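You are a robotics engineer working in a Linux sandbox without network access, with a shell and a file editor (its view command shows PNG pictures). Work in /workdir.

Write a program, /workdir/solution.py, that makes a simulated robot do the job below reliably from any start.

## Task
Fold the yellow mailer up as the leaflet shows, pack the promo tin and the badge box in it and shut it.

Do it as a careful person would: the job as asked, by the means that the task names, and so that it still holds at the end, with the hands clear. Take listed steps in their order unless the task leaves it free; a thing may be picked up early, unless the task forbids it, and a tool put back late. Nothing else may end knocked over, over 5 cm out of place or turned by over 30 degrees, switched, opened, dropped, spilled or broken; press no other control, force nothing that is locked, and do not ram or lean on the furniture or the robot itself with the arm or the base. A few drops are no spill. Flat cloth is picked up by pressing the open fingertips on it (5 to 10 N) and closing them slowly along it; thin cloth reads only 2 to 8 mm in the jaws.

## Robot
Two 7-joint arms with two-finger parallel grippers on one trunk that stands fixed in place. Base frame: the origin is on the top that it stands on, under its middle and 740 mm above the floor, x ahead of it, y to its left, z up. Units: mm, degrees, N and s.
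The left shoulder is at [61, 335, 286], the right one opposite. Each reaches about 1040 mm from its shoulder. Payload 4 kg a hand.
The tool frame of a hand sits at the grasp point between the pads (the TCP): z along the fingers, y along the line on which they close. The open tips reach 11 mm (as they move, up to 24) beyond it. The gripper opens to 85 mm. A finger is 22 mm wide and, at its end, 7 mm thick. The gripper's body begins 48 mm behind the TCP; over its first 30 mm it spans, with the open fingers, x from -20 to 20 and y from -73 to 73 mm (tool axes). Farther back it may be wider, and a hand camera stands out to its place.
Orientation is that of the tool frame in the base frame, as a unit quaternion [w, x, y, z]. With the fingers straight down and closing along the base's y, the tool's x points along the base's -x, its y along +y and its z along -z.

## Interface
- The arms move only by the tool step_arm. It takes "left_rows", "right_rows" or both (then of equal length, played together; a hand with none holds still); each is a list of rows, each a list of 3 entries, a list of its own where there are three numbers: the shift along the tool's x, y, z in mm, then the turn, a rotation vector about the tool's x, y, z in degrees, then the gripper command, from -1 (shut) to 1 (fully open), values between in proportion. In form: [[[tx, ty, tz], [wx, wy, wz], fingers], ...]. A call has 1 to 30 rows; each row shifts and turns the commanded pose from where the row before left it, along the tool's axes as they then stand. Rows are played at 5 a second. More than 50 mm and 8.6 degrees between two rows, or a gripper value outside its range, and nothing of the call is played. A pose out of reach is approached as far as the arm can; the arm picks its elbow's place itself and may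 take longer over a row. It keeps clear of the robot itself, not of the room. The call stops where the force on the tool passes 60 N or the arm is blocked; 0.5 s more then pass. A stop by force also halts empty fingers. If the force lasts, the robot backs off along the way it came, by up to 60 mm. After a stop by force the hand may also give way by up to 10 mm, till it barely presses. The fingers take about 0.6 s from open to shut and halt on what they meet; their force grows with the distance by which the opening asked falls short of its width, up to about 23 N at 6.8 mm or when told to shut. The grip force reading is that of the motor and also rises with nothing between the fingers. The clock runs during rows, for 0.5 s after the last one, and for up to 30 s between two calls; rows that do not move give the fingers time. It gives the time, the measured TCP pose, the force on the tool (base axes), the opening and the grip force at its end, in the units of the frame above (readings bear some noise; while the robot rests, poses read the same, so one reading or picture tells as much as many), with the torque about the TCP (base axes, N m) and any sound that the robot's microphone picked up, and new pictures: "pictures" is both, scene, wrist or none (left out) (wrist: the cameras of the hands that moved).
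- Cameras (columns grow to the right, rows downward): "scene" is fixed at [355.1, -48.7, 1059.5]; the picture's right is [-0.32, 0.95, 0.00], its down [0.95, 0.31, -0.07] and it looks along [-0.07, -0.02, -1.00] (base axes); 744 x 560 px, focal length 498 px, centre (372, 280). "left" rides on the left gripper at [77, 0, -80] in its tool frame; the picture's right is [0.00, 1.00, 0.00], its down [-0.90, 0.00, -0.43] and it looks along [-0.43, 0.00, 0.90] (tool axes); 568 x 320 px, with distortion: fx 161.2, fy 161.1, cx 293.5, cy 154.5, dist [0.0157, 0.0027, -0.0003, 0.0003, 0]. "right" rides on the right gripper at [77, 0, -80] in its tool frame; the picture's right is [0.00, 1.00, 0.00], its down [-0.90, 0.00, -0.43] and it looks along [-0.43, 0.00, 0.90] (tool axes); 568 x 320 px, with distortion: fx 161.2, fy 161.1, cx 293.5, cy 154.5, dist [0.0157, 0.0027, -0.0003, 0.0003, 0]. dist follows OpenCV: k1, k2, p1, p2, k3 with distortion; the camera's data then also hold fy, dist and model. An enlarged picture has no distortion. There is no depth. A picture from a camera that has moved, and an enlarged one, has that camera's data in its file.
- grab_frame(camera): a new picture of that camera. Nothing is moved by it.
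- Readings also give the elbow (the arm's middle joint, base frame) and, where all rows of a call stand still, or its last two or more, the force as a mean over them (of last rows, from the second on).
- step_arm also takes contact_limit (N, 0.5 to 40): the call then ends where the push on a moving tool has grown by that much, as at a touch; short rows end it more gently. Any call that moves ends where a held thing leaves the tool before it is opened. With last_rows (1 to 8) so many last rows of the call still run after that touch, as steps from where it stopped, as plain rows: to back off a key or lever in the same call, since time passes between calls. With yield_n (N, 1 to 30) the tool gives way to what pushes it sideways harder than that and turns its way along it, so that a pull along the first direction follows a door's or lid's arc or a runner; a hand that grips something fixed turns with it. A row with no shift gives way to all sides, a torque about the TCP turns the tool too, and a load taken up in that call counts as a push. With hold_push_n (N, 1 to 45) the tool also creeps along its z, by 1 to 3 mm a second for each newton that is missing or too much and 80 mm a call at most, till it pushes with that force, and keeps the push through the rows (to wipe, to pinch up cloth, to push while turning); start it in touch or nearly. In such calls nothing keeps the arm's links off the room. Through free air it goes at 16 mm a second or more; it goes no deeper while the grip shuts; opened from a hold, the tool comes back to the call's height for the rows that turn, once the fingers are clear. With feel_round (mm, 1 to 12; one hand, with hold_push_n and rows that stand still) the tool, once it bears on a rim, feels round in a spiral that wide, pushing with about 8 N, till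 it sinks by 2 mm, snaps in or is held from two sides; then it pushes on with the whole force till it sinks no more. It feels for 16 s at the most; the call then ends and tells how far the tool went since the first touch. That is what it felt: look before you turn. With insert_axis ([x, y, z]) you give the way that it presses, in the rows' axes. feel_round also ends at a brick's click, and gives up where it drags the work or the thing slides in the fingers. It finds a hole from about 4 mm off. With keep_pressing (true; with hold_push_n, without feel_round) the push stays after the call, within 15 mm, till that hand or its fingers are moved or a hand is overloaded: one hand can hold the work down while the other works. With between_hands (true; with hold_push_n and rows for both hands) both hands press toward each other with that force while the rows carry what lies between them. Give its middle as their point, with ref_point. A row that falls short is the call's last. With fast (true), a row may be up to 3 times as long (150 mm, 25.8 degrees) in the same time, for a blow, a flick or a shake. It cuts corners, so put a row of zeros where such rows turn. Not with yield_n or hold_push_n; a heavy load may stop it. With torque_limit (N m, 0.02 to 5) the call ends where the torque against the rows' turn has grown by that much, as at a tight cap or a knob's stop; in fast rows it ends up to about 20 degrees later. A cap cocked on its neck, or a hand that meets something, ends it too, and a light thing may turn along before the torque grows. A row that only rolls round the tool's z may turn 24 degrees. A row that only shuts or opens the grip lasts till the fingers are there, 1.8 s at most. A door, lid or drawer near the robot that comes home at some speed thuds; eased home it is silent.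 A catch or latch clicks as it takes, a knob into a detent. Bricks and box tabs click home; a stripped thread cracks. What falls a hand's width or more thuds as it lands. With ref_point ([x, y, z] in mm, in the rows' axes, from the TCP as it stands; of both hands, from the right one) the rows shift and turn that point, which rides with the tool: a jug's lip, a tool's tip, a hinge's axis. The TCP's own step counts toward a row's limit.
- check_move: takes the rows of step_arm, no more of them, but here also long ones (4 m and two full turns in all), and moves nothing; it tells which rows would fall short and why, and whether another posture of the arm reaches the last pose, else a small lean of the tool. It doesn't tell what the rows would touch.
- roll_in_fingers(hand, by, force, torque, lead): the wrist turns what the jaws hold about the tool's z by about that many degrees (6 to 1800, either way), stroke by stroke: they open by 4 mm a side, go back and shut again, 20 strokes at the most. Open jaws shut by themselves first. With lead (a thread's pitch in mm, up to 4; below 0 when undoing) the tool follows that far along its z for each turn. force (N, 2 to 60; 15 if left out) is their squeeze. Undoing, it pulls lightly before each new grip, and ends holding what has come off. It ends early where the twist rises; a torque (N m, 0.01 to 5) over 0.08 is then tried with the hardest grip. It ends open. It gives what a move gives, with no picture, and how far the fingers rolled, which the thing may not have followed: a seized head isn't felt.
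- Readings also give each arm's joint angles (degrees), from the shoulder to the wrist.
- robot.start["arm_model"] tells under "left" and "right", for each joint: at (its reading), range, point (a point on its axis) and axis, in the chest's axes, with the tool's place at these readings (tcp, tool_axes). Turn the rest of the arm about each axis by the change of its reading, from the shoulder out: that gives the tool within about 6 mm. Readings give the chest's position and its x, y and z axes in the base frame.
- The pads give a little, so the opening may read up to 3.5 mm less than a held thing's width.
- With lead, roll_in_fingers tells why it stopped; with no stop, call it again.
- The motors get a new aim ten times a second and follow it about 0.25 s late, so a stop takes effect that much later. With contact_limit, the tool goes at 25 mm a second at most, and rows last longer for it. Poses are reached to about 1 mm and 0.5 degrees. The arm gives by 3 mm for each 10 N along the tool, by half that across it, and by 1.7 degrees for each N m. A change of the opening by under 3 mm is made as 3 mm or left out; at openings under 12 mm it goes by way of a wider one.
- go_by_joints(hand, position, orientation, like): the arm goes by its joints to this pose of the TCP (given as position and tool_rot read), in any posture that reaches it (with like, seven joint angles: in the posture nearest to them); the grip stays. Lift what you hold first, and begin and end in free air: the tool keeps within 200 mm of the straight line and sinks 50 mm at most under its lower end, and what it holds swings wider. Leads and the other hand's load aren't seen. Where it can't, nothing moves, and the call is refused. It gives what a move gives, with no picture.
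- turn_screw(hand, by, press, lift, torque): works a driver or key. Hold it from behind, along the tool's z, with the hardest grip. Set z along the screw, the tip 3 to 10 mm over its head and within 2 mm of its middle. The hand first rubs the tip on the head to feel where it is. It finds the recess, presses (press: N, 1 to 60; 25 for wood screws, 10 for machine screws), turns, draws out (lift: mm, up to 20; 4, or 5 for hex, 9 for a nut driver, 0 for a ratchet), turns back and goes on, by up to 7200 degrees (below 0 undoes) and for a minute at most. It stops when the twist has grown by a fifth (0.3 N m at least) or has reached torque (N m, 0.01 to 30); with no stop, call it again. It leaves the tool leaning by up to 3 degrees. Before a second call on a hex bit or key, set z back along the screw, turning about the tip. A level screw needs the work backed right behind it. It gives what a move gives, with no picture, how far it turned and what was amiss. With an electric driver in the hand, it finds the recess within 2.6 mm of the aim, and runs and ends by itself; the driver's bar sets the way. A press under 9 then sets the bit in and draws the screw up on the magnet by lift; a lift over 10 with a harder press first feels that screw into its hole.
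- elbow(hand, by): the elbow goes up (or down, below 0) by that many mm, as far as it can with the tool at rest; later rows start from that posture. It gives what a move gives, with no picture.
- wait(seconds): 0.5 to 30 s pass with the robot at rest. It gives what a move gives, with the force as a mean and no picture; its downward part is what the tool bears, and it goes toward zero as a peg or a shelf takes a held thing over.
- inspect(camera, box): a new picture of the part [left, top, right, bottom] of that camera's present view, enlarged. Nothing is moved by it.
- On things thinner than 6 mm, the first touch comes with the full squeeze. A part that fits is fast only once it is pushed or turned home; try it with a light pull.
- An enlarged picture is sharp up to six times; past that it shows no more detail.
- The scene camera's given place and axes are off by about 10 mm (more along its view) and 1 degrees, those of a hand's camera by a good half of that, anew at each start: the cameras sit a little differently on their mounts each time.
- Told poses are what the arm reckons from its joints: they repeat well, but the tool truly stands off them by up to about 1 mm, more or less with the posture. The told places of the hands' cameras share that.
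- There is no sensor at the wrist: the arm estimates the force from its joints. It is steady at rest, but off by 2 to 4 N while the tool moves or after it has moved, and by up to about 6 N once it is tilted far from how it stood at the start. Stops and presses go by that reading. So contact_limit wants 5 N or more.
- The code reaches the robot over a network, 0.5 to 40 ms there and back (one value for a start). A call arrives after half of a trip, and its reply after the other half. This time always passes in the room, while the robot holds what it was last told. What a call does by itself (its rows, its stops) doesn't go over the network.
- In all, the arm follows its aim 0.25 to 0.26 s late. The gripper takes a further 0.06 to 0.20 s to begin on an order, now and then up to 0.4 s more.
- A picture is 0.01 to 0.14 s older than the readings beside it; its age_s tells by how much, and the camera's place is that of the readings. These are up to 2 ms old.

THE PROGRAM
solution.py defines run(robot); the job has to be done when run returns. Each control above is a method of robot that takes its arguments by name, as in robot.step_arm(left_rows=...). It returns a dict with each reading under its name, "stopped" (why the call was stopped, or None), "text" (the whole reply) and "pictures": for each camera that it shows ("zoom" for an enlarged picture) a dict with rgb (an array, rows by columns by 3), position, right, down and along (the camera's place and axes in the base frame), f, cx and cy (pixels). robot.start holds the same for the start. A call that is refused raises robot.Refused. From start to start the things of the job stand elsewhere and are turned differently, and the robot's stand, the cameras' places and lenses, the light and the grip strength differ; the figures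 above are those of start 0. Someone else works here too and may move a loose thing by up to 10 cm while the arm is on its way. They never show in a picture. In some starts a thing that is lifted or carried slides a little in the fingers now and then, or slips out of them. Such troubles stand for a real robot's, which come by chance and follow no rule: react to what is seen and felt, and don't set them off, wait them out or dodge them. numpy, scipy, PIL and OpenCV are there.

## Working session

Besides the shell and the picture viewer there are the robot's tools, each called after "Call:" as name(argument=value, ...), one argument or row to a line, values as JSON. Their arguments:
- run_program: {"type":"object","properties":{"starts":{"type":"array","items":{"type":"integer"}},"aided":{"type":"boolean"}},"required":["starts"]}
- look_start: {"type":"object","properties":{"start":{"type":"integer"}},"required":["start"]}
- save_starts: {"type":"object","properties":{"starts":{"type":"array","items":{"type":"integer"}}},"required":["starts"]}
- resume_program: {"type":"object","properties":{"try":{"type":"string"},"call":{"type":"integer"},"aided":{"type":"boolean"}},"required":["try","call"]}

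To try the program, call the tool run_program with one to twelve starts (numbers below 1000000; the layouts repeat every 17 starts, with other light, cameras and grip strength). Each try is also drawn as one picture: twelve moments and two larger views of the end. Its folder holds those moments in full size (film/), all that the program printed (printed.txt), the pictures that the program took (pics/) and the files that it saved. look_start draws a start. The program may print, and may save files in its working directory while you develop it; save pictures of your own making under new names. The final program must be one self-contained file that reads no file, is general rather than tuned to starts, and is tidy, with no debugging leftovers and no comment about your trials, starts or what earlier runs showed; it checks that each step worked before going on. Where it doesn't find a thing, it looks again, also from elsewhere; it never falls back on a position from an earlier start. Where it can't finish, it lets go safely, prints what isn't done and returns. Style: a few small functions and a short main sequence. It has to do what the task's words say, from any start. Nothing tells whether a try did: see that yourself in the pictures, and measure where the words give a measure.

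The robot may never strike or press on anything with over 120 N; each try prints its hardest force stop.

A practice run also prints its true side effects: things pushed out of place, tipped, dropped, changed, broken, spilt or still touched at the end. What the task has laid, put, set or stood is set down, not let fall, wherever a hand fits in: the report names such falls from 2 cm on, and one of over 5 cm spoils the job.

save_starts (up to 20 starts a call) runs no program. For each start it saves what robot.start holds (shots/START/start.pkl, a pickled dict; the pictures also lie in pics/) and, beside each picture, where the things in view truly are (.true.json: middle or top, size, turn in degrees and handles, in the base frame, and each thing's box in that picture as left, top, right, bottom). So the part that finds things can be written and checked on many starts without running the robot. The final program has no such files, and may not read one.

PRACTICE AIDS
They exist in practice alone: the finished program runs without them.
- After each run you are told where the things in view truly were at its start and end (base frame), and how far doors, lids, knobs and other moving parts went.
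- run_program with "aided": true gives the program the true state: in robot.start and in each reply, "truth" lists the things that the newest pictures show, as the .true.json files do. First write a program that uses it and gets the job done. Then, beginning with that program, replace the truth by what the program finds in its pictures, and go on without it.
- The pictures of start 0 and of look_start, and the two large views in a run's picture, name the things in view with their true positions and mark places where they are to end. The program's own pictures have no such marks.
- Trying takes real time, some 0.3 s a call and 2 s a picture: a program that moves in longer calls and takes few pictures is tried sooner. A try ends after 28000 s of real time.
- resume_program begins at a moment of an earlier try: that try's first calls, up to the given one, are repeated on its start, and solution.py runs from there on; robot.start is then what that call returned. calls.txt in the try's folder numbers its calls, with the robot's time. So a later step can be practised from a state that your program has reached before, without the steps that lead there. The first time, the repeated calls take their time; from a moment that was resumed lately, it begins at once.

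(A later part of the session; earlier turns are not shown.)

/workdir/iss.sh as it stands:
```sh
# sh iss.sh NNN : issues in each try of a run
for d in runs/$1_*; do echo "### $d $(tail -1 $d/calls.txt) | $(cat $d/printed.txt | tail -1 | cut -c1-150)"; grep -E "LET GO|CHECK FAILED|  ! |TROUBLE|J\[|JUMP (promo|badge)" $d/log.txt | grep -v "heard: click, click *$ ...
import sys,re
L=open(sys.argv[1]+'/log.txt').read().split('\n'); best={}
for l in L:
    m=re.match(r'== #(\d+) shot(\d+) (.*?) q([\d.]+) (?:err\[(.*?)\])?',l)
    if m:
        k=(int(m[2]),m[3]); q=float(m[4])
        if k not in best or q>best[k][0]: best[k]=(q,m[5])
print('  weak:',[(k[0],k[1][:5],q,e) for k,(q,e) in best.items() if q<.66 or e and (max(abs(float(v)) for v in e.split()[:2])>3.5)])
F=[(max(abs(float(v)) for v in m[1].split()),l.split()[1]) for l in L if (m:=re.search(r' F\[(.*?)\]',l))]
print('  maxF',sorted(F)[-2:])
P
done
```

Call:
run_program(
  starts=[20,24,27,29,31,33,47],
  aided=true,
)

```text
start 20: the program ran to its end; ended at 720 s after 350 calls; force stops 0; side effects: none; picture: runs/058_start20/film.png
truly, at the start (base frame, mm): yellow mailer middle [228.0, -77.0, 2.0], turned 103.0 degrees; promo tin middle [152.0, 239.0, 10.0], turned -137.0 degrees; yellow mailer inside top [224.0, -78.0, 3.0], turned 103.0 degrees; badge box middle [205.0, -372.0, 10.0], turned -47.0 degrees; yellow mailer front wall middle [316.0, -56.0, 2.0], turned to 0.0 degrees (shut 90.0, open 0.0); yellow mailer left inner wall middle [273.0, -266.0, 2.0], turned to 0.0 degrees (shut 90.0, open 0.0); yellow mailer right front ear middle [288.0, 57.0, 2.0], turned to -0.0 degrees (shut 90.0, open 0.0); yellow mailer left front ear middle [342.0, -169.0, 2.0], turned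 to -0.0 degrees (shut 90.0, open 0.0); yellow mailer left wall top middle [265.0, -232.0, 2.0], turned to 0.0 degrees (shut 90.0, open 0.0); yellow mailer left outer wall middle [257.0, -198.0, 2.0], turned to -0.0 degrees (shut 90.0, open 0.0)
truly, at the end (base frame, mm): yellow mailer middle [330.0, -18.0, 2.0], turned -89.0 degrees; promo tin middle [152.0, 239.0, 10.0], turned -137.0 degrees; yellow mailer inside top [334.0, -18.0, 3.0], turned -89.0 degrees; badge box middle [205.0, -372.0, 10.0], turned -47.0 degrees; yellow mailer left lid wing middle [390.0, 89.0, 123.0], turned to -1.1 degrees (shut 90.0, open 0.0); yellow mailer right lid wing middle [395.0, -122.0, 123.0], turned to -0.3 degrees (shut 90.0, open 0.0); yellow mailer left inner wall middle [325.0, 171.0, 27.0], turned to 17.6 degrees (shut 90.0, open 0.0); yellow mailer right wall top middle [333.0, -108.0, 64.0], turned to 94.1 degrees (shut 90.0, open 0.0); yellow mailer left wall top middle [326.0, 141.0, 11.0], turned to 3.6 degrees (shut 90.0, open 0.0); yellow mailer tuck flap middle [394.0, -17.0, 207.0], turned to 0.5 degrees (shut 90.0, open 0.0); yellow mailer left back ear middle [362.0, 81.0, 32.0], turned to 70.1 degrees (shut 90.0, open 0.0); yellow mailer left front ear middle [293.0, 81.0, 32.0], turned to 67.8 degrees (shut 90.0, open 0.0); yellow mailer right outer wall middle [333.0, -112.0, 33.0], turned to 89.6 degrees (shut 90.0, open 0.0); yellow mailer right back ear middle [366.0, -107.0, 32.0], turned to 89.5 degrees (shut 90.0, open 0.0); yellow mailer right inner wall middle [332.0, -105.0, 33.0], turned to 85.3 degrees (shut 90.0, open 0.0); yellow mailer left outer wall middle [327.0, 106.0, 6.0], turned to 8.1 degrees (shut 90.0, open 0.0)
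truly, parts that move: yellow mailer front wall turns from 90 (shut) to 0 (open) degrees: 0 at the start, 0 to 113.2 on the way, 89.5 at the end; yellow mailer left inner wall turns from 90 (shut) to 0 (open) degrees: 0 at the start, 0 to 44 on the way, 17.6 at the end; yellow mailer right front ear turns from 90 (shut) to 0 (open) degrees: -0 at the start, -0 to 171.9 on the way, 89.5 at the end; yellow mailer left front ear turns from 90 (shut) to 0 (open) degrees: -0 at the start, -0 to 171.9 on the way, 67.8 at the end; yellow mailer left wall top turns from 90 (shut) to 0 (open) degrees: 0 at the start, 0 to 14.7 on the way, 3.6 at the end; yellow mailer left outer wall turns from 90 (shut) to 0 (open) degrees: -0 at the start, -0.1 to 105.7 on the way, 8.1 at the end; yellow mailer right inner wall turns from 90 (shut) to 0 (open) degrees: 0 at the start, 0 to 109.1 on the way, 85.3 at the end; yellow mailer right wall top turns from 90 (shut) to 0 (open) degrees: 0 at the start, 0 to 94.2 on the way, 94.1 at the end
Stopped: the left hand found nothing to press on. Not done: roll the side walls in; pack the promo tin; pack the badge box; fold the tuck flap and the wings; shut the lid.

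start 24: the program ran to its end; ended at 725 s after 319 calls; force stops 1, the hardest at 60 N; side effects: none; picture: runs/058_start24/film.png
truly, at the start (base frame, mm): yellow mailer middle [266.0, -89.0, 2.0], turned 76.0 degrees; promo tin middle [197.0, 239.0, 10.0], turned -144.0 degrees; yellow mailer inside top [262.0, -88.0, 3.0], turned 76.0 degrees; badge box middle [243.0, -353.0, 10.0], turned -19.0 degrees; yellow mailer right front ear middle [381.0, 2.0, 2.0], turned to -0.0 degrees (shut 90.0, open 0.0); yellow mailer right inner wall middle [313.0, 99.0, 2.0], turned to 0.0 degrees (shut 90.0, open 0.0); yellow mailer right wall top middle [305.0, 66.0, 2.0], turned to 0.0 degrees (shut 90.0, open 0.0); yellow mailer right outer wall middle [296.0, 32.0, 2.0], turned to -0.0 degrees (shut 90.0, open 0.0); yellow mailer left front ear middle [324.0, -223.0, 2.0], turned to -0.0 degrees (shut 90.0, open 0.0); yellow mailer front wall middle [353.0, -111.0, 2.0], turned to 0.0 degrees (shut 90.0, open 0.0); yellow mailer left wall top middle [226.0, -244.0, 2.0], turned to 0.0 degrees (shut 90.0, open 0.0); yellow mailer left outer wall middle [235.0, -210.0, 2.0], turned to -0.0 degrees (shut 90.0, open 0.0); yellow mailer left inner wall middle [218.0, -277.0, 2.0], turned to 0.0 degrees (shut 90.0, open 0.0); yellow mailer right back ear middle [208.0, 46.0, 2.0], turned to 0.0 degrees (shut 90.0, open 0.0); yellow mailer left back ear middle [151.0, -179.0, 2.0], turned to 0.0 degrees (shut 90.0, open 0.0); yellow mailer back wall middle [178.0, -67.0, 2.0], turned to -0.0 degrees (shut 90.0, open 0.0)
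truly, at the end (base frame, mm): yellow mailer middle [329.0, -17.0, 2.0], turned -88.0 degrees; promo tin middle [327.0, 26.0, 13.0], turned 91.0 degrees; yellow mailer inside top [333.0, -17.0, 3.0], turned -88.0 degrees; badge box middle [333.0, -62.0, 13.0], turned 93.0 degrees; yellow mailer left wall top middle [326.0, 73.0, 64.0], turned to 91.7 degrees (shut 90.0, open 0.0); yellow mailer right wall top middle [332.0, -107.0, 64.0], turned to 93.0 degrees (shut 90.0, open 0.0); yellow mailer left outer wall middle [326.0, 76.0, 33.0], turned to 89.6 degrees (shut 90.0, open 0.0); yellow mailer right outer wall middle [332.0, -111.0, 33.0], turned to 89.6 degrees (shut 90.0, open 0.0); yellow mailer left lid wing middle [327.0, 64.0, 39.0], turned to 91.2 degrees (shut 90.0, open 0.0); yellow mailer right lid wing middle [332.0, -98.0, 39.0], turned to 91.7 degrees (shut 90.0, open 0.0); yellow mailer right back ear middle [364.0, -106.0, 31.0], turned to 89.5 degrees (shut 90.0, open 0.0); yellow mailer left inner wall middle [326.0, 69.0, 33.0], turned to 87.7 degrees (shut 90.0, open 0.0); yellow mailer right inner wall middle [332.0, -103.0, 33.0], turned to 86.4 degrees (shut 90.0, open 0.0); yellow mailer lid middle [329.0, -17.0, 62.0], turned to 91.1 degrees (shut 90.0, open 0.0); yellow mailer back wall middle [387.0, -15.0, 33.0], turned to 91.1 degrees (shut 90.0, open 0.0); green patch lead middle [293.0, 390.0, 3.0]
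truly, parts that move: yellow mailer right front ear turns from 90 (shut) to 0 (open) degrees: -0 at the start, -0 to 172 on the way, 89.5 at the end; yellow mailer right inner wall turns from 90 (shut) to 0 (open) degrees: 0 at the start, 0 to 104.8 on the way, 86.4 at the end; yellow mailer right wall top turns from 90 (shut) to 0 (open) degrees: 0 at the start, -0.2 to 94.2 on the way, 93 at the end; yellow mailer right outer wall turns from 90 (shut) to 0 (open) degrees: -0 at the start, -0.1 to 104.9 on the way, 89.6 at the end; yellow mailer left front ear turns from 90 (shut) to 0 (open) degrees: -0 at the start, -0 to 172 on the way, 89.5 at the end; yellow mailer front wall turns from 90 (shut) to 0 (open) degrees: 0 at the start, 0 to 118.1 on the way, 89.3 at the end; yellow mailer left wall top turns from 90 (shut) to 0 (open) degrees: 0 at the start, 0 to 92.6 on the way, 91.7 at the end; yellow mailer left outer wall turns from 90 (shut) to 0 (open) degrees: -0 at the start, -0.1 to 104.7 on the way, 89.6 at the end
The mailer is folded, packed and shut.

start 27: the program ran to its end; ended at 400 s after 277 calls; force stops 0; side effects: none; picture: runs/058_start27/film.png
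truly, at the start (base frame, mm): yellow mailer middle [258.0, -135.0, 2.0], turned 67.0 degrees; promo tin middle [160.0, 232.0, 10.0], turned -93.0 degrees; yellow mailer inside top [255.0, -133.0, 3.0], turned 67.0 degrees; badge box middle [317.0, -385.0, 10.0], turned 14.0 degrees; yellow mailer right front ear middle [386.0, -64.0, 2.0], turned to -0.0 degrees (shut 90.0, open 0.0); yellow mailer right inner wall middle [335.0, 43.0, 2.0], turned to 0.0 degrees (shut 90.0, open 0.0); yellow mailer right wall top middle [322.0, 12.0, 2.0], turned to 0.0 degrees (shut 90.0, open 0.0); yellow mailer right outer wall middle [308.0, -20.0, 2.0], turned to -0.0 degrees (shut 90.0, open 0.0); yellow mailer left front ear middle [294.0, -277.0, 2.0], turned to -0.0 degrees (shut 90.0, open 0.0); yellow mailer front wall middle [341.0, -171.0, 2.0], turned to 0.0 degrees (shut 90.0, open 0.0); yellow mailer right back ear middle [223.0, 7.0, 2.0], turned to 0.0 degrees (shut 90.0, open 0.0)
truly, at the end (base frame, mm): yellow mailer middle [257.0, -134.0, 2.0], turned 67.0 degrees; promo tin middle [160.0, 232.0, 10.0], turned -93.0 degrees; yellow mailer inside top [254.0, -132.0, 3.0], turned 67.0 degrees; badge box middle [317.0, -385.0, 10.0], turned 14.0 degrees; yellow mailer front wall middle [327.0, -163.0, 28.0], turned to 59.1 degrees (shut 90.0, open 0.0); yellow mailer left front ear middle [281.0, -270.0, 27.0], turned to 0.0 degrees (shut 90.0, open 0.0); yellow mailer right front ear middle [371.0, -56.0, 27.0], turned to 0.0 degrees (shut 90.0, open 0.0); yellow mailer left outer wall middle [209.0, -249.0, 2.0], turned to 0.0 degrees (shut 90.0, open 0.0); yellow mailer right outer wall middle [306.0, -19.0, 2.0], turned to 0.0 degrees (shut 90.0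, open 0.0); yellow mailer left wall top middle [195.0, -281.0, 2.0], turned to -0.0 degrees (shut 90.0, open 0.0); yellow mailer left inner wall middle [182.0, -313.0, 2.0], turned to -0.0 degrees (shut 90.0, open 0.0); yellow mailer right wall top middle [320.0, 13.0, 2.0], turned to -0.0 degrees (shut 90.0, open 0.0); yellow mailer back wall middle [174.0, -99.0, 2.0], turned to 0.0 degrees (shut 90.0, open 0.0); yellow mailer right inner wall middle [333.0, 45.0, 2.0], turned to -0.0 degrees (shut 90.0, open 0.0); yellow mailer left back ear middle [130.0, -206.0, 2.0], turned to 0.0 degrees (shut 90.0, open 0.0); yellow mailer right back ear middle [221.0, 8.0, 2.0], turned to 0.0 degrees (shut 90.0, open 0.0)
truly, parts that move: yellow mailer right front ear turns from 90 (shut) to 0 (open) degrees: -0 at the start, -0 to -0 on the way, 0 at the end; yellow mailer right inner wall turns from 90 (shut) to 0 (open) degrees: 0 at the start, 0 to 0 on the way, -0 at the end; yellow mailer right wall top turns from 90 (shut) to 0 (open) degrees: 0 at the start, 0 to 0 on the way, -0 at the end; yellow mailer right outer wall turns from 90 (shut) to 0 (open) degrees: -0 at the start, -0 to -0 on the way, 0 at the end; yellow mailer left front ear turns from 90 (shut) to 0 (open) degrees: -0 at the start, -0 to -0 on the way, 0 at the end; yellow mailer front wall turns from 90 (shut) to 0 (open) degrees: 0 at the start, 0 to 118.4 on the way, 59.1 at the end; yellow mailer right back ear turns from 90 (shut) to 0 (open) degrees: 0 at the start, 0 to 0 on the way, 0 at the end; yellow mailer left outer wall turns from 90 (shut) to 0 (open) degrees: -0 at the start, -0 to -0 on the way, 0 at the end
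Stopped: the left hand does not get on. Not done: fold the front and back walls; fold the ears; raise the side walls; roll the side walls in; pack the promo tin; pack the badge box; fold the tuck flap and the wings; shut the lid.

start 29: the program ran to its end; ended at 747 s after 338 calls; force stops 0; side effects: none; picture: runs/058_start29/film.png
truly, at the start (base frame, mm): yellow mailer middle [269.0, -74.0, 2.0], turned 109.0 degrees; promo tin middle [254.0, 222.0, 10.0], turned 139.0 degrees; yellow mailer inside top [266.0, -75.0, 3.0], turned 109.0 degrees; badge box middle [270.0, -393.0, 10.0], turned -25.0 degrees; yellow mailer left inner wall middle [331.0, -258.0, 2.0], turned to 0.0 degrees (shut 90.0, open 0.0); yellow mailer left wall top middle [320.0, -226.0, 2.0], turned to 0.0 degrees (shut 90.0, open 0.0); yellow mailer left front ear middle [391.0, -156.0, 2.0], turned to -0.0 degrees (shut 90.0, open 0.0); yellow mailer left outer wall middle [309.0, -193.0, 2.0], turned to -0.0 degrees (shut 90.0, open 0.0); yellow mailer front wall middle [355.0, -45.0, 2.0], turned to 0.0 degrees (shut 90.0, open 0.0); yellow mailer right front ear middle [317.0, 64.0, 2.0], turned to -0.0 degrees (shut 90.0, open 0.0); yellow mailer left back ear middle [222.0, -213.0, 2.0], turned to 0.0 degrees (shut 90.0, open 0.0); yellow mailer left lid wing middle [132.0, -231.0, 2.0], turned to 0.0 degrees (shut 90.0, open 0.0); yellow mailer right outer wall middle [230.0, 44.0, 2.0], turned to -0.0 degrees (shut 90.0, open 0.0); yellow mailer right wall top middle [219.0, 77.0, 2.0], turned to 0.0 degrees (shut 90.0, open 0.0); yellow mailer back wall middle [183.0, -103.0, 2.0], turned to -0.0 degrees (shut 90.0, open 0.0); yellow mailer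 right inner wall middle [208.0, 110.0, 2.0], turned to 0.0 degrees (shut 90.0, open 0.0)
truly, at the end (base frame, mm): yellow mailer middle [327.0, -57.0, 2.0], turned -87.0 degrees; promo tin middle [324.0, -10.0, 13.0], turned -87.0 degrees; yellow mailer inside top [331.0, -57.0, 3.0], turned -87.0 degrees; badge box middle [328.0, -99.0, 13.0], turned 93.0 degrees; yellow mailer right wall top middle [332.0, -147.0, 64.0], turned to 92.3 degrees (shut 90.0, open 0.0); yellow mailer left wall top middle [323.0, 33.0, 64.0], turned to 92.3 degrees (shut 90.0, open 0.0); yellow mailer right outer wall middle [332.0, -150.0, 33.0], turned to 89.6 degrees (shut 90.0, open 0.0); yellow mailer left outer wall middle [323.0, 37.0, 33.0], turned to 89.6 degrees (shut 90.0, open 0.0); yellow mailer right lid wing middle [332.0, -138.0, 39.0], turned to 91.4 degrees (shut 90.0, open 0.0); yellow mailer left lid wing middle [324.0, 24.0, 39.0], turned to 92.0 degrees (shut 90.0, open 0.0); yellow mailer right back ear middle [364.0, -145.0, 31.0], turned to 89.5 degrees (shut 90.0, open 0.0); yellow mailer right inner wall middle [331.0, -143.0, 33.0], turned to 87.0 degrees (shut 90.0, open 0.0); yellow mailer left inner wall middle [323.0, 30.0, 33.0], turned to 87.1 degrees (shut 90.0, open 0.0); yellow mailer lid middle [328.0, -57.0, 62.0], turned to 91.2 degrees (shut 90.0, open 0.0); yellow mailer back wall middle [386.0, -54.0, 33.0], turned to 91.0 degrees (shut 90.0, open 0.0); yellow mailer tuck flap middle [271.0, -59.0, 32.0], turned to 88.4 degrees (shut 90.0, open 0.0)
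truly, parts that move: yellow mailer left inner wall turns from 90 (shut) to 0 (open) degrees: 0 at the start, 0 to 109.6 on the way, 87.1 at the end; yellow mailer left wall top turns from 90 (shut) to 0 (open) degrees: 0 at the start, -0.4 to 94 on the way, 92.3 at the end; yellow mailer left front ear turns from 90 (shut) to 0 (open) degrees: -0 at the start, -0 to 172 on the way, 89.5 at the end; yellow mailer left outer wall turns from 90 (shut) to 0 (open) degrees: -0 at the start, -0.1 to 106.2 on the way, 89.6 at the end; yellow mailer front wall turns from 90 (shut) to 0 (open) degrees: 0 at the start, 0 to 115 on the way, 89.3 at the end; yellow mailer right front ear turns from 90 (shut) to 0 (open) degrees: -0 at the start, -0 to 172 on the way, 89.5 at the end; yellow mailer left back ear turns from 90 (shut) to 0 (open) degrees: 0 at the start, 0 to 163.1 on the way, 89.5 at the end; yellow mailer left lid wing turns from 90 (shut) to 0 (open) degrees: 0 at the start, -1.7 to 172 on the way, 92 at the end
The mailer is folded, packed and shut.

start 31: the program ran to its end; ended at 810 s after 364 calls; force stops 0; side effects: none; picture: runs/058_start31/film.png
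truly, at the start (base frame, mm): yellow mailer middle [249.0, -79.0, 2.0], turned 101.0 degrees; promo tin middle [283.0, 221.0, 10.0], turned 76.0 degrees; yellow mailer inside top [245.0, -80.0, 3.0], turned 101.0 degrees; badge box middle [229.0, -380.0, 10.0], turned -125.0 degrees; yellow mailer right front ear middle [315.0, 51.0, 2.0], turned to -0.0 degrees (shut 90.0, open 0.0); yellow mailer front wall middle [338.0, -63.0, 2.0], turned to 0.0 degrees (shut 90.0, open 0.0); yellow mailer right outer wall middle [226.0, 43.0, 2.0], turned to -0.0 degrees (shut 90.0, open 0.0); yellow mailer right wall top middle [219.0, 78.0, 2.0], turned to 0.0 degrees (shut 90.0, open 0.0); yellow mailer right inner wall middle [213.0, 111.0, 2.0], turned to 0.0 degrees (shut 90.0, open 0.0); yellow mailer left front ear middle [358.0, -177.0, 2.0], turned to -0.0 degrees (shut 90.0, open 0.0); yellow mailer left inner wall middle [285.0, -270.0, 2.0], turned to 0.0 degrees (shut 90.0, open 0.0); yellow mailer right back ear middle [140.0, 18.0, 2.0], turned to 0.0 degrees (shut 90.0, open 0.0); yellow mailer left outer wall middle [272.0, -202.0, 2.0], turned to -0.0 degrees (shut 90.0, open 0.0); yellow mailer back wall middle [160.0, -96.0, 2.0], turned to -0.0 degrees (shut 90.0, open 0.0); yellow mailer left wall top middle [279.0, -236.0, 2.0], turned to 0.0 degrees (shut 90.0, open 0.0); yellow mailer left back ear middle [183.0, -210.0, 2.0], turned to 0.0 degrees (shut 90.0, open 0.0)
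truly, at the end (base frame, mm): yellow mailer middle [337.0, -95.0, 2.0], turned -88.0 degrees; promo tin middle [337.0, -50.0, 13.0], turned -88.0 degrees; yellow mailer inside top [341.0, -95.0, 3.0], turned -88.0 degrees; badge box middle [342.0, -139.0, 13.0], turned -88.0 degrees; yellow mailer left wall top middle [334.0, -5.0, 64.0], turned to 92.1 degrees (shut 90.0, open 0.0); yellow mailer right wall top middle [341.0, -185.0, 64.0], turned to 92.1 degrees (shut 90.0, open 0.0); yellow mailer left outer wall middle [334.0, -2.0, 33.0], turned to 89.6 degrees (shut 90.0, open 0.0); yellow mailer right outer wall middle [341.0, -189.0, 33.0], turned to 89.6 degrees (shut 90.0, open 0.0); yellow mailer left lid wing middle [335.0, -14.0, 39.0], turned to 91.4 degrees (shut 90.0, open 0.0); yellow mailer left inner wall middle [334.0, -9.0, 33.0], turned to 87.2 degrees (shut 90.0, open 0.0); yellow mailer right lid wing middle [341.0, -176.0, 39.0], turned to 91.7 degrees (shut 90.0, open 0.0); yellow mailer right back ear middle [373.0, -184.0, 31.0], turned to 89.5 degrees (shut 90.0, open 0.0); yellow mailer right inner wall middle [340.0, -181.0, 33.0], turned to 87.3 degrees (shut 90.0, open 0.0); yellow mailer lid middle [338.0, -95.0, 62.0], turned to 91.2 degrees (shut 90.0, open 0.0); yellow mailer back wall middle [396.0, -93.0, 33.0], turned to 91.0 degrees (shut 90.0, open 0.0); yellow mailer tuck flap middle [281.0, -97.0, 32.0], turned to 88.3 degrees (shut 90.0, open 0.0)
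truly, parts that move: yellow mailer right front ear turns from 90 (shut) to 0 (open) degrees: -0 at the start, -0 to 171.9 on the way, 89.5 at the end; yellow mailer front wall turns from 90 (shut) to 0 (open) degrees: 0 at the start, 0 to 112.2 on the way, 89.3 at the end; yellow mailer right outer wall turns from 90 (shut) to 0 (open) degrees: -0 at the start, -0.1 to 106.8 on the way, 89.6 at the end; yellow mailer right wall top turns from 90 (shut) to 0 (open) degrees: 0 at the start, -0.2 to 94.3 on the way, 92.1 at the end; yellow mailer right inner wall turns from 90 (shut) to 0 (open) degrees: 0 at the start, 0 to 110.8 on the way, 87.3 at the end; yellow mailer left front ear turns from 90 (shut) to 0 (open) degrees: -0 at the start, -0 to 170.2 on the way, 89.5 at the end; yellow mailer left inner wall turns from 90 (shut) to 0 (open) degrees: 0 at the start, 0 to 109.8 on the way, 87.2 at the end; yellow mailer right back ear turns from 90 (shut) to 0 (open) degrees: 0 at the start, 0 to 163.9 on the way, 89.5 at the end
The mailer is folded, packed and shut.

start 33: the program ran to its end; ended at 744 s after 335 calls; force stops 0; side effects: none; picture: runs/058_start33/film.png
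truly, at the start (base frame, mm): yellow mailer middle [259.0, -62.0, 2.0], turned 126.0 degrees; promo tin middle [272.0, 308.0, 10.0], turned 71.0 degrees; yellow mailer inside top [256.0, -64.0, 3.0], turned 126.0 degrees; badge box middle [172.0, -359.0, 10.0], turned 147.0 degrees; yellow mailer left inner wall middle [372.0, -220.0, 2.0], turned to 0.0 degrees (shut 90.0, open 0.0); yellow mailer left wall top middle [352.0, -192.0, 2.0], turned to 0.0 degrees (shut 90.0, open 0.0); yellow mailer left outer wall middle [332.0, -164.0, 2.0], turned to -0.0 degrees (shut 90.0, open 0.0); yellow mailer left back ear middle [254.0, -208.0, 2.0], turned to 0.0 degrees (shut 90.0, open 0.0); yellow mailer left front ear middle [399.0, -104.0, 2.0], turned to -0.0 degrees (shut 90.0, open 0.0); yellow mailer front wall middle [332.0, -9.0, 2.0], turned to 0.0 degrees (shut 90.0, open 0.0); yellow mailer left lid wing middle [174.0, -253.0, 2.0], turned to 0.0 degrees (shut 90.0, open 0.0); yellow mailer right front ear middle [264.0, 84.0, 2.0], turned to -0.0 degrees (shut 90.0, open 0.0); yellow mailer back wall middle [185.0, -115.0, 2.0], turned to -0.0 degrees (shut 90.0, open 0.0); yellow mailer lid middle [113.0, -167.0, 2.0], turned to -0.0 degrees (shut 90.0, open 0.0)
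truly, at the end (base frame, mm): yellow mailer middle [327.0, -23.0, 2.0], turned -90.0 degrees; promo tin middle [325.0, 18.0, 13.0], turned -88.0 degrees; yellow mailer inside top [331.0, -23.0, 3.0], turned -90.0 degrees; badge box middle [328.0, -67.0, 13.0], turned -89.0 degrees; yellow mailer right wall top middle [327.0, -113.0, 64.0], turned to 92.5 degrees (shut 90.0, open 0.0); yellow mailer left wall top middle [326.0, 67.0, 64.0], turned to 91.8 degrees (shut 90.0, open 0.0); yellow mailer right outer wall middle [327.0, -117.0, 33.0], turned to 89.6 degrees (shut 90.0, open 0.0); yellow mailer left outer wall middle [326.0, 70.0, 33.0], turned to 89.6 degrees (shut 90.0, open 0.0); yellow mailer right lid wing middle [328.0, -105.0, 39.0], turned to 91.5 degrees (shut 90.0, open 0.0); yellow mailer right back ear middle [360.0, -113.0, 31.0], turned to 89.5 degrees (shut 90.0, open 0.0); yellow mailer left lid wing middle [327.0, 58.0, 39.0], turned to 91.9 degrees (shut 90.0, open 0.0); yellow mailer right inner wall middle [327.0, -110.0, 33.0], turned to 86.9 degrees (shut 90.0, open 0.0); yellow mailer left inner wall middle [326.0, 63.0, 33.0], turned to 87.6 degrees (shut 90.0, open 0.0); yellow mailer lid middle [327.0, -23.0, 62.0], turned to 91.2 degrees (shut 90.0, open 0.0); yellow mailer back wall middle [385.0, -23.0, 33.0], turned to 91.0 degrees (shut 90.0, open 0.0); yellow mailer tuck flap middle [270.0, -24.0, 32.0], turned to 88.4 degrees (shut 90.0, open 0.0)
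truly, parts that move: yellow mailer left inner wall turns from 90 (shut) to 0 (open) degrees: 0 at the start, 0 to 109.8 on the way, 87.6 at the end; yellow mailer left wall top turns from 90 (shut) to 0 (open) degrees: 0 at the start, 0 to 94 on the way, 91.8 at the end; yellow mailer left outer wall turns from 90 (shut) to 0 (open) degrees: -0 at the start, -0 to 106.1 on the way, 89.6 at the end; yellow mailer left back ear turns from 90 (shut) to 0 (open) degrees: 0 at the start, 0 to 163.7 on the way, 89.5 at the end; yellow mailer left front ear turns from 90 (shut) to 0 (open) degrees: -0 at the start, -0 to 172 on the way, 89.5 at the end; yellow mailer front wall turns from 90 (shut) to 0 (open) degrees: 0 at the start, 0 to 113.6 on the way, 89.3 at the end; yellow mailer left lid wing turns from 90 (shut) to 0 (open) degrees: 0 at the start, -0.4 to 172 on the way, 91.9 at the end; yellow mailer right front ear turns from 90 (shut) to 0 (open) degrees: -0 at the start, -0 to 172 on the way, 89.5 at the end
The mailer is folded, packed and shut.

start 47: the program ran to its end; ended at 744 s after 330 calls; force stops 0; side effects: none; picture: runs/058_start47/film.png
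truly, at the start (base frame, mm): yellow mailer middle [236.0, -40.0, 2.0], turned 53.0 degrees; promo tin middle [274.0, 258.0, 10.0], turned -28.0 degrees; yellow mailer inside top [233.0, -37.0, 3.0], turned 53.0 degrees; badge box middle [260.0, -360.0, 10.0], turned 158.0 degrees; yellow mailer right inner wall middle [353.0, 115.0, 2.0], turned to 0.0 degrees (shut 90.0, open 0.0); yellow mailer right wall top middle [333.0, 88.0, 2.0], turned to 0.0 degrees (shut 90.0, open 0.0); yellow mailer right outer wall middle [312.0, 60.0, 2.0], turned to -0.0 degrees (shut 90.0, open 0.0); yellow mailer right front ear middle [377.0, -1.0, 2.0], turned to -0.0 degrees (shut 90.0, open 0.0); yellow mailer right back ear middle [235.0, 107.0, 2.0], turned to 0.0 degrees (shut 90.0, open 0.0); yellow mailer front wall middle [307.0, -94.0, 2.0], turned to 0.0 degrees (shut 90.0, open 0.0); yellow mailer right lid wing middle [156.0, 153.0, 2.0], turned to 0.0 degrees (shut 90.0, open 0.0); green patch lead middle [293.0, 390.0, 3.0]; yellow mailer left front ear middle [236.0, -186.0, 2.0], turned to -0.0 degrees (shut 90.0, open 0.0); yellow mailer back wall middle [164.0, 15.0, 2.0], turned to -0.0 degrees (shut 90.0, open 0.0); green patch plug middle [184.0, 369.0, 7.0], turned 90.0 degrees
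truly, at the end (base frame, mm): yellow mailer middle [336.0, -37.0, 2.0], turned -90.0 degrees; promo tin middle [335.0, 8.0, 13.0], turned 88.0 degrees; yellow mailer inside top [340.0, -38.0, 3.0], turned -90.0 degrees; badge box middle [337.0, -81.0, 13.0], turned -91.0 degrees; yellow mailer right wall top middle [335.0, -128.0, 64.0], turned to 92.8 degrees (shut 90.0, open 0.0); yellow mailer left wall top middle [336.0, 53.0, 64.0], turned to 92.4 degrees (shut 90.0, open 0.0); yellow mailer right outer wall middle [335.0, -131.0, 33.0], turned to 89.6 degrees (shut 90.0, open 0.0); yellow mailer left outer wall middle [336.0, 56.0, 33.0], turned to 89.6 degrees (shut 90.0, open 0.0); yellow mailer right lid wing middle [336.0, -119.0, 39.0], turned to 91.6 degrees (shut 90.0, open 0.0); yellow mailer left lid wing middle [337.0, 43.0, 39.0], turned to 92.6 degrees (shut 90.0, open 0.0); yellow mailer right inner wall middle [335.0, -124.0, 33.0], turned to 86.5 degrees (shut 90.0, open 0.0); yellow mailer left inner wall middle [336.0, 49.0, 33.0], turned to 87.0 degrees (shut 90.0, open 0.0); yellow mailer lid middle [336.0, -37.0, 62.0], turned to 91.1 degrees (shut 90.0, open 0.0); yellow mailer back wall middle [394.0, -38.0, 33.0], turned to 91.0 degrees (shut 90.0, open 0.0); yellow mailer tuck flap middle [279.0, -37.0, 32.0], turned to 88.4 degrees (shut 90.0, open 0.0); yellow mailer front wall middle [276.0, -37.0, 33.0], turned to 89.3 degrees (shut 90.0, open 0.0)
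truly, parts that move: yellow mailer right inner wall turns from 90 (shut) to 0 (open) degrees: 0 at the start, 0 to 109.2 on the way, 86.5 at the end; yellow mailer right wall top turns from 90 (shut) to 0 (open) degrees: 0 at the start, 0 to 94.2 on the way, 92.8 at the end; yellow mailer right outer wall turns from 90 (shut) to 0 (open) degrees: -0 at the start, -0.1 to 104.4 on the way, 89.6 at the end; yellow mailer right front ear turns from 90 (shut) to 0 (open) degrees: -0 at the start, -0 to 171.6 on the way, 89.5 at the end; yellow mailer right back ear turns from 90 (shut) to 0 (open) degrees: 0 at the start, 0 to 161.1 on the way, 89.5 at the end; yellow mailer front wall turns from 90 (shut) to 0 (open) degrees: 0 at the start, 0 to 113.9 on the way, 89.3 at the end; yellow mailer right lid wing turns from 90 (shut) to 0 (open) degrees: 0 at the start, -0.5 to 172 on the way, 91.6 at the end; yellow mailer left front ear turns from 90 (shut) to 0 (open) degrees: -0 at the start, -0 to 171.9 on the way, 89.5 at the end
The mailer is folded, packed and shut.
```

```bash
cd /workdir; sh iss.sh 058 200 22
```

```text
### runs/058_start20 350 719.8 s step_arm | Stopped: the left hand found nothing to press on. Not done: roll the side walls in; pack the promo tin; pack the badge box; fold the tuck flap and the
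   ! t344.5 stopped in row 5 (left hand): the held thing left the tool; the commanded pose is now the measured one 
LET GO Trouble('the left hand found nothing to press on')
CHECK FAILED
LET GO Trouble('the left hand found nothing to press on')
CHECK FAILED
LET GO Trouble('the left hand found nothing to press on')
CHECK FAILED
LET GO Trouble('the left hand found nothing to press on')
CHECK FAILED
LET GO Trouble('the left hand found nothing to press on')
CHECK FAILED
LET GO Trouble(Trouble('the left hand found nothing to press on'))
  weak: []
  maxF [(39.5, 'roll_side+10'), (41.3, 'hold+8')]
### runs/058_start24 319 725.2 s step_arm | The mailer is folded, packed and shut.
   ! t461.2 stopped in row 2 (left hand): the force on the tool passed its limit at 60 N (the readings are from after the stop); the 
#206 roll_side+11 L[8.6 90.9 3.0] F[0.4 0.5 3.0] w18.0  TROUBLE  
LET GO Trouble('the left hand was stopped in row 2 (left hand): the force on the tool passed its limit at 60 N (the readings are from after the stop); the commanded pose is now the measured one')
  weak: [(33, 'promo', 0.98, '5.1 -0.5 -0.2')]
  maxF [(44.6, 'roll_side+10'), (45.1, 'roll_side+10')]
### runs/058_start27 277 399.9 s step_arm | Stopped: the left hand does not get on. Not done: fold the front and back walls; fold the ears; raise the side walls; roll the side walls in; pack the
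   ! t120.2  left hand out of reach, approached as far as the arm can: row 13 (row 13: joint 6 at its end (1 is at the shoulder); short by 23.0 mm and 5.0 degrees)
   ! t121.7  left hand out of reach, approached as far as the arm can: row 1
   ! t122.9  left hand out of reach, approached as far as the arm can: row 1 (row 1: joint 6 at its end (1 is at the shoulder); short by 24.0 mm and 4.0 degrees)
   ! t124.3  left hand out of reach, approached as far as the arm can: row 1
   ! t125.1  left hand out of reach, approached as far as the arm can: row 1 (row 1: joint 6 at its end (1 is at the shoulder); short by 23.0 mm and 4.0 degrees)
   ! t125.9  left hand out of reach, approached as far as the arm can: row 1
   ! t126.6  left hand out of reach, approached as far as the arm can: row 1 (row 1: joint 6 at its end (1 is at the shoulder); short by 23.0 mm and 4.0 degrees)
   ! t127.4  left hand out of reach, approached as far as the arm can: row 1
   ! t128.1  left hand out of reach, approached as far as the arm can: row 1 (row 1: joint 6 at its end (1 is at the shoulder); short by 23.0 mm and 4.0 degrees)
   ! t128.9  left hand out of reach, approached as far as the arm can: row 1
   ! t129.6  left hand out of reach, approached as far as the arm can: row 1 (row 1: joint 6 at its end (1 is at the shoulder); short by 23.0 mm and 4.0 degrees)
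   ! t130.4  left hand out of reach, approached as far as the arm can: row 1
#54 drag+6 L[111.1 -13.5 129.5] F[-1.7 -0.7 -0.4] w40.1  TROUBLE  J[51, 76, -38, 10, 21, 118, -125]
LET GO Trouble('the left hand does not get on')
#55 let_go+11 L[111.1 -13.5 129.5] F[-1.8 -0.8 -0.5] w64.9    J[51, 76, -38, 10, 21, 118, -125]
   ! t132.8  left hand out of reach, approached as far as the arm can: row 1 (row 1: joint 6 at its end (1 is at the shoulder); short by 10.0 mm and 0.0 degrees)
   ! t133.6  left hand out of reach, approached as far as the arm can: row 1
   ! t134.3  left hand out of reach, approached as far as the arm can: row 1 (row 1: joint 6 at its end (1 is at the shoulder); short by 9.0 mm and 0.0 degrees)
   ! t135.1  left hand out of reach, approached as far as the arm can: row 1
   ! t135.9  left hand out of reach, approached as far as the arm can: row 1 (row 1: joint 6 at its end (1 is at the shoulder); short by 5.0 mm and 0.0 degrees)
   ! t137.4  left hand out of reach, approached as far as the arm can: row 1
   ! t138.1  left hand out of reach, approached as far as the arm can: row 1 (row 1: joint 6 at its end (1 is at the shoulder); short by 5.0 mm and 1.0 degrees)
  weak: []
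  maxF [(17.0, 'fold_front_wall+3'), (44.7, 'hold+8')]
### runs/058_start29 338 746.6 s step_arm | The mailer is folded, packed and shut.
   ! t348.1 stopped in row 4 (left hand): the held thing left the tool; the commanded pose is now the measured one 
   JUMP badge box [270.0, -393.0, 10.0] -25.0 -> [326.0, -368.0, 10.0] -23.0
#331 park+5 R[-20.4 219.0 198.4] F[0.6 -0.1 0.2] (25)   J[-8, 9, -22, 115, 4, 60, 168]
#338 park+5 R[-20.4 219.4 198.6] F[1.5 1.1 0.9]    J[-8, 8, -20, 115, 3, 60, 169]
  weak: []
  maxF [(40.7, 'hold+8'), (48.3, 'roll_side+10')]
### runs/058_start31 364 810.4 s step_arm | The mailer is folded, packed and shut.
   ! t539.2 stopped in row 20 (right hand): the held thing left the tool; the commanded pose is now the measured one 
#243 carry+4 R[44.9 254.8 26.7] F[0.7 -0.3 0.5] w33.2  TROUBLE  
LET GO Trouble('the right hand was stopped in row 20 (right hand): the held thing left the tool; the commanded pose is now the measured one')
CHECK FAILED
   ! t571.2 stopped in row 30 (right hand): the held thing left the tool; the commanded pose is now the measured one 
#259 carry+4 R[25.9 188.7 36.5] F[1.1 -1.0 1.8] w33.2  TROUBLE  
LET GO Trouble('the right hand was stopped in row 30 (right hand): the held thing left the tool; the commanded pose is now the measured one')
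CHECK FAILED
#357 park+5 R[-21.3 219.8 202.0] F[1.6 0.0 0.2] (26)   J[-31, 13, -41, 112, 9, 63, 168]
#364 park+5 R[-21.6 219.9 201.9] F[1.5 -0.8 0.5]    J[-25, 12, -33, 112, 7, 63, 170]
  weak: [(8, 'maile', 0.91, '-0.8 4.0 0.0'), (39, 'badge', 0.0, '80.3 324.2 -84.0'), (45, 'badge', 0.0, '68.6 274.5 -46.0')]
  maxF [(34.9, 'seat_tabs+4'), (39.3, 'hold+8')]
### runs/058_start33 335 744.1 s step_arm | The mailer is folded, packed and shut.
   ! t334.7 stopped in row 4 (left hand): the held thing left the tool; the commanded pose is now the measured one 
   ! t393.4 stopped in row 16 (right hand): the held thing left the tool; the commanded pose is now the measured one 
  weak: [(5, 'promo', 0.63, '-0.5 0.9 -0.9'), (14, 'maile', 0.89, '-1.5 -4.5 0.1'), (15, 'maile', 0.96, '-1.1 -3.7 -0.1'), (22, 'maile', 0.8, '-4.3 -3.4 0.8')]
  maxF [(42.9, 'hold+8'), (50.0, 'roll_side+10')]
### runs/058_start47 330 744.1 s step_arm | The mailer is folded, packed and shut.
   ! t346.4 stopped in row 4 (left hand): the held thing left the tool; the commanded pose is now the measured one 
   ! t695.7 stopped in row 18 (right hand): the held thing left the tool; the commanded pose is now the measured one 
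  weak: [(24, 'maile', 0.58, '-0.6 0.6 0.3'), (33, 'promo', 0.95, '3.6 -1.3 -0.4')]
  maxF [(37.0, 'hold+8'), (40.8, 'hold+8')]
```

```bash
cd /workdir && awk '/CHECKPOINT.*lock_side/{n++} n==2' runs/058_start20/log.txt | head -60 | cut -c1-190; echo ======; awk '/CHECKPOINT.*lock_side/{n++} n==2' runs/058_start24/log.txt | head -30 | cut -c1-190
```

```text
CHECKPOINT 200 lock_side
#201 hold+7 R[6.5 88.5 72.4] F[0.7 -3.2 0.6]   M[2,-2,2|-0|0] 
#205 hold+8 R[6.3 87.9 65.2] F[2.2 -0.9 36.2]  bear True M[2,-2,2|-0|0] 
== #206 shot24 mailer q0.90 err[1.7 -1.1 0.6] lbe83 lfe92 liw17 low19 lid-2
#207 crease_top+4 L[6.5 165.3 57.8] F[2.3 1.2 -1.2] (36)   
#208 crease_top+5 L[7.1 78.0 67.7] F[0.9 0.5 1.0] (35)  M[1,-2,2|-1|0] 
#209 crease_top+6 L[6.3 76.3 74.0] F[1.3 -0.2 -2.3] (34)  M[1,-2,2|-1|0] 
#210 crease_top+7 L[7.0 180.5 89.0] F[0.8 -1.0 -0.1] (35)  M[1,-2,2|-1|0] 
#211 roll_side+4 L[6.6 208.9 62.0] F[0.8 -0.5 0.2] w70.4 (35)  M[1,-2,2|-1|0] 
#213 roll_side+5 L[6.0 90.0 15.7] F[0.2 -1.1 1.0] w10.5 (35)  lbe=79 lfe=88 M[1,-2,2|-1|0] 
#214 roll_side+9 L[6.6 90.9 15.7] F[-0.6 3.0 3.9] w3.1 (34)  lfe=91 M[1,-2,2|-1|0] 
#215 roll_side+10 L[5.6 89.0 10.6] F[3.6 6.6 34.1] w3.7 (34)  M[1,-2,2|-1|0] 
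#216 roll_side+11 L[7.2 73.5 91.4] F[0.9 0.1 -1.2] w50.0 (34)  lfe=88 M[1,-2,2|-1|0] 
#217 seat_tabs+3 L[5.0 88.3 70.8] F[2.3 -0.8 1.0] (34)  M[1,-2,2|-1|0] 
#222 seat_tabs+4 L[1.6 85.6 42.2] F[1.8 -0.0 30.1] (34) bear False lfe=85 M[1,-2,2|-1|0] 
LET GO Trouble('the left hand found nothing to press on')
#223 let_go+11 L[1.7 85.6 42.4] F[1.6 -1.3 -0.1] w24.8 (34)  lbe=73 lfe=73 low=9 M[1,-2,2|-1|0] 
#224 let_go+12 L[10.2 89.8 119.1] F[2.3 0.1 -1.6] w24.8 (34)  lbe=70 lfe=66 M[1,-2,2|-1|0] 
#225 park+5 L[-20.8 219.6 200.0] F[0.1 -0.4 -1.5] (34)  M[1,-2,2|-1|0] 
#226 release+3 R[6.6 88.9 111.4] F[-0.8 -3.7 -2.0]   M[2,-2,2|-1|0] 
#227 park+5 R[-19.7 220.1 201.3] F[-2.0 -3.6 -2.0]   M[2,-2,2|-1|0] 
#228 park+5 R[-19.6 219.5 201.3] F[-2.0 -3.3 -1.9]   M[2,-2,2|-1|0] 
== #229 shot25 mailer q0.77 err[0.2 -1.5 0.4] lbe84/70 lfe94/66 liw85/18 low14/8 lwt84/4 lid-2
CHECK FAILED
#230 hold+7 R[6.3 87.9 73.1] F[0.7 -3.5 0.6]   M[0,-2,2|-0|0] 
#234 hold+8 R[5.6 88.0 65.1] F[2.2 -1.2 34.3]  bear True M[0,-2,2|-0|0] 
== #235 shot26 mailer q0.75 err[0.4 -1.3 0.5] lbe86 lfe96 liw85/18 low15 lwt84 lid-2
#236 crease_top+4 L[7.7 163.9 57.1] F[1.9 0.6 -0.6] (35)   
#237 crease_top+5 L[7.8 76.2 68.3] F[0.7 1.2 1.1] (35)   
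#238 crease_top+6 L[7.4 74.5 74.0] F[1.6 0.1 -2.5] (35)   
#239 crease_top+7 L[7.8 179.2 88.9] F[0.2 1.2 0.0] (35)   
#240 roll_side+4 L[7.4 208.4 62.8] F[0.8 0.4 0.6] w70.0 (35)   
#242 roll_side+5 L[7.8 89.2 16.1] F[2.0 -2.6 -0.8] w9.9 (34)  lfe=88 
#243 roll_side+9 L[7.7 91.0 15.8] F[2.0 0.2 2.1] w3.1 (34)   
#244 roll_side+10 L[6.8 89.0 10.3] F[6.1 5.8 33.2] w3.7 (34)  lfe=92 
#245 roll_side+11 L[7.8 73.0 91.6] F[1.7 -0.4 -1.5] w50.0 (34)  lfe=88 
#246 seat_tabs+3 L[5.8 88.8 71.3] F[3.7 0.6 1.1] (34)   
#252 seat_tabs+4 L[0.1 84.5 41.3] F[0.6 1.4 28.6] (34) bear False  
LET GO Trouble('the left hand found nothing to press on')
#253 let_go+11 L[0.1 84.4 41.3] F[0.1 0.5 0.2] w24.8 (35)  lfe=73 
#254 let_go+12 L[7.1 88.3 118.5] F[-0.1 0.2 0.5] w24.8 (34)  lfe=67 
#255 park+5 L[-19.3 219.1 199.0] F[-0.1 -1.4 0.4] (34)   
#256 release+3 R[6.0 88.8 111.5] F[-0.4 -4.5 -2.4]    
#257 park+5 R[-19.6 220.5 201.7] F[-1.5 -3.2 1.0]    
#258 park+5 R[-20.3 219.7 201.6] F[-1.5 -2.5 1.3]    
== #259 shot27 mailer q0.91 err[-0.1 -1.7 0.6] lbe87/70 lfe97/67 liw19 low11 lwt-1 lid-3
CHECK FAILED
#260 hold+7 R[5.7 88.6 73.1] F[0.0 -2.1 2.4]   M[-0,-2,2|-1|0] 
#263 hold+8 R[6.2 88.1 65.4] F[1.1 0.4 35.6]  bear True M[-0,-2,2|-1|0] 
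== #264 shot28 mailer q0.90 err[-0.1 -1.5 0.7] lbe88 lfe99 liw18 low13 lwt-3 lid-3
#265 crease_top+4 L[8.8 163.6 56.6] F[-0.6 1.9 0.6] (35)  M[-0,-2,2|-1|0] 
#266 crease_top+5 L[7.9 76.0 67.5] F[3.0 0.8 1.6] (35)  M[-0,-2,2|-1|0] 
#267 crease_top+6 L[8.3 75.5 73.5] F[2.9 -0.8 -1.0] (35)  M[-0,-2,2|-1|0] 
#268 crease_top+7 L[8.9 178.9 88.6] F[1.5 -0.4 -0.5] (35)  M[-0,-2,2|-1|0] 
#269 roll_side+4 L[8.7 207.3 61.4] F[2.0 1.5 1.2] w70.0 (36)  M[-0,-2,2|-1|0] 
#271 roll_side+5 L[8.8 88.5 15.4] F[1.7 0.1 0.5] w10.5 (35)  lfe=89 M[-0,-2,2|-1|0] 
#272 roll_side+9 L[8.6 91.0 15.2] F[2.0 4.7 4.0] w3.1 (35)  M[-0,-2,2|-1|0] 
#273 roll_side+10 L[7.6 89.3 9.4] F[4.3 9.2 35.9] w3.7 (35)  lfe=93 M[-0,-2,2|-1|0] 
#274 roll_side+11 L[8.4 72.3 90.9] F[1.3 0.4 -0.8] w50.0 (35)  lfe=88 M[-0,-2,2|-1|0] 
#275 seat_tabs+3 L[6.6 87.9 70.6] F[1.1 0.0 2.1] (35)  M[-0,-2,2|-1|0] 
======
CHECKPOINT 191 lock_side
#192 hold+7 R[8.5 87.3 72.0] F[-0.0 -0.4 -0.2]   M[2,-1,2|1|0] 
#195 hold+8 R[8.0 87.6 65.3] F[0.9 2.6 32.5]  bear True M[2,-1,2|1|0] 
== #196 shot24 mailer q0.84 err[0.9 0.7 -0.2] lbe81 lfe91 liw16 low50 lid-1
#197 crease_top+4 L[7.9 165.7 55.3] F[-0.9 1.1 0.2] (32)   
#198 crease_top+5 L[7.4 78.2 69.0] F[0.4 3.0 7.4] (32)  lbe=90 liw=37 low=90 lwt=58 
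#199 crease_top+6 L[7.8 77.1 72.2] F[-0.3 0.2 -0.3] (32)  liw=26 low=84 lwt=63 
#200 crease_top+7 L[9.3 181.0 87.7] F[-0.9 -2.2 -0.5] (32)  liw=21 low=50 lwt=46 
#201 roll_side+4 L[7.8 209.6 60.6] F[-1.1 -2.1 1.5] w70.0 (32)   
#203 roll_side+5 L[7.8 90.3 14.4] F[-0.5 -1.5 3.0] w9.7 (32)  liw=106 low=90 lwt=75 
#204 roll_side+9 L[7.9 90.3 14.3] F[-1.1 -0.9 3.5] w9.2 (32)   
   ! t460.4  heard: click, click
#205 roll_side+10 L[7.4 90.2 11.4] F[4.4 6.3 44.6] w9.2 (32)  liw=100 lwt=81 
   ! t461.2 stopped in row 2 (left hand): the force on the tool passed its limit at 60 N (the readings are from after the stop); the 
#206 roll_side+11 L[8.6 90.9 3.0] F[0.4 0.5 3.0] w18.0  TROUBLE  
LET GO Trouble('the left hand was stopped in row 2 (left hand): the force on the tool passed its limit at 60 N (the readings are from after the stop); the commanded pose is now the measured 
#207 let_go+11 L[8.4 90.6 2.5] F[-0.5 0.1 0.2] w49.9 (37)   
#208 let_go+12 L[13.3 90.0 93.1] F[-0.3 -0.6 -1.2] w49.9 (37)   
#209 park+5 L[-18.8 220.3 199.8] F[0.3 -1.0 0.9] (37)   
#210 release+3 R[5.9 90.0 108.9] F[1.1 -1.5 -0.2]   M[-0,2,2|0|0] 
#211 park+5 R[-20.3 220.2 198.9] F[-1.1 -1.5 0.3]   M[-0,2,2|0|0] 
#212 park+5 R[-20.3 220.2 198.8] F[-1.3 -1.3 0.5]   M[-0,2,2|0|0] 
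== #213 shot25 mailer q0.91 err[0.4 -0.2 -0.2] lbe86 lfe87 liw90/98 low90 lwt90/81 lid-1
CHECKPOINT 213 pack
#214 pick+7 L[123.8 258.1 104.1] F[1.0 -0.7 0.4] w80.3    
== #215 shot26 promo tin q1.00 err[-0.1 0.5 0.0]
#216 pick+9 L[125.2 259.8 38.8] F[-0.2 -0.5 1.1] w80.3    
== #217 shot27 promo tin q0.87 err[-0.1 1.2 -0.2]
#218 pick+14 L[124.5 260.3 4.4] F[-1.3 -0.6 1.7] w46.0    
#219 pick+18 L[124.7 260.3 22.1] F[-0.9 -0.6 -1.2] w46.0    
```

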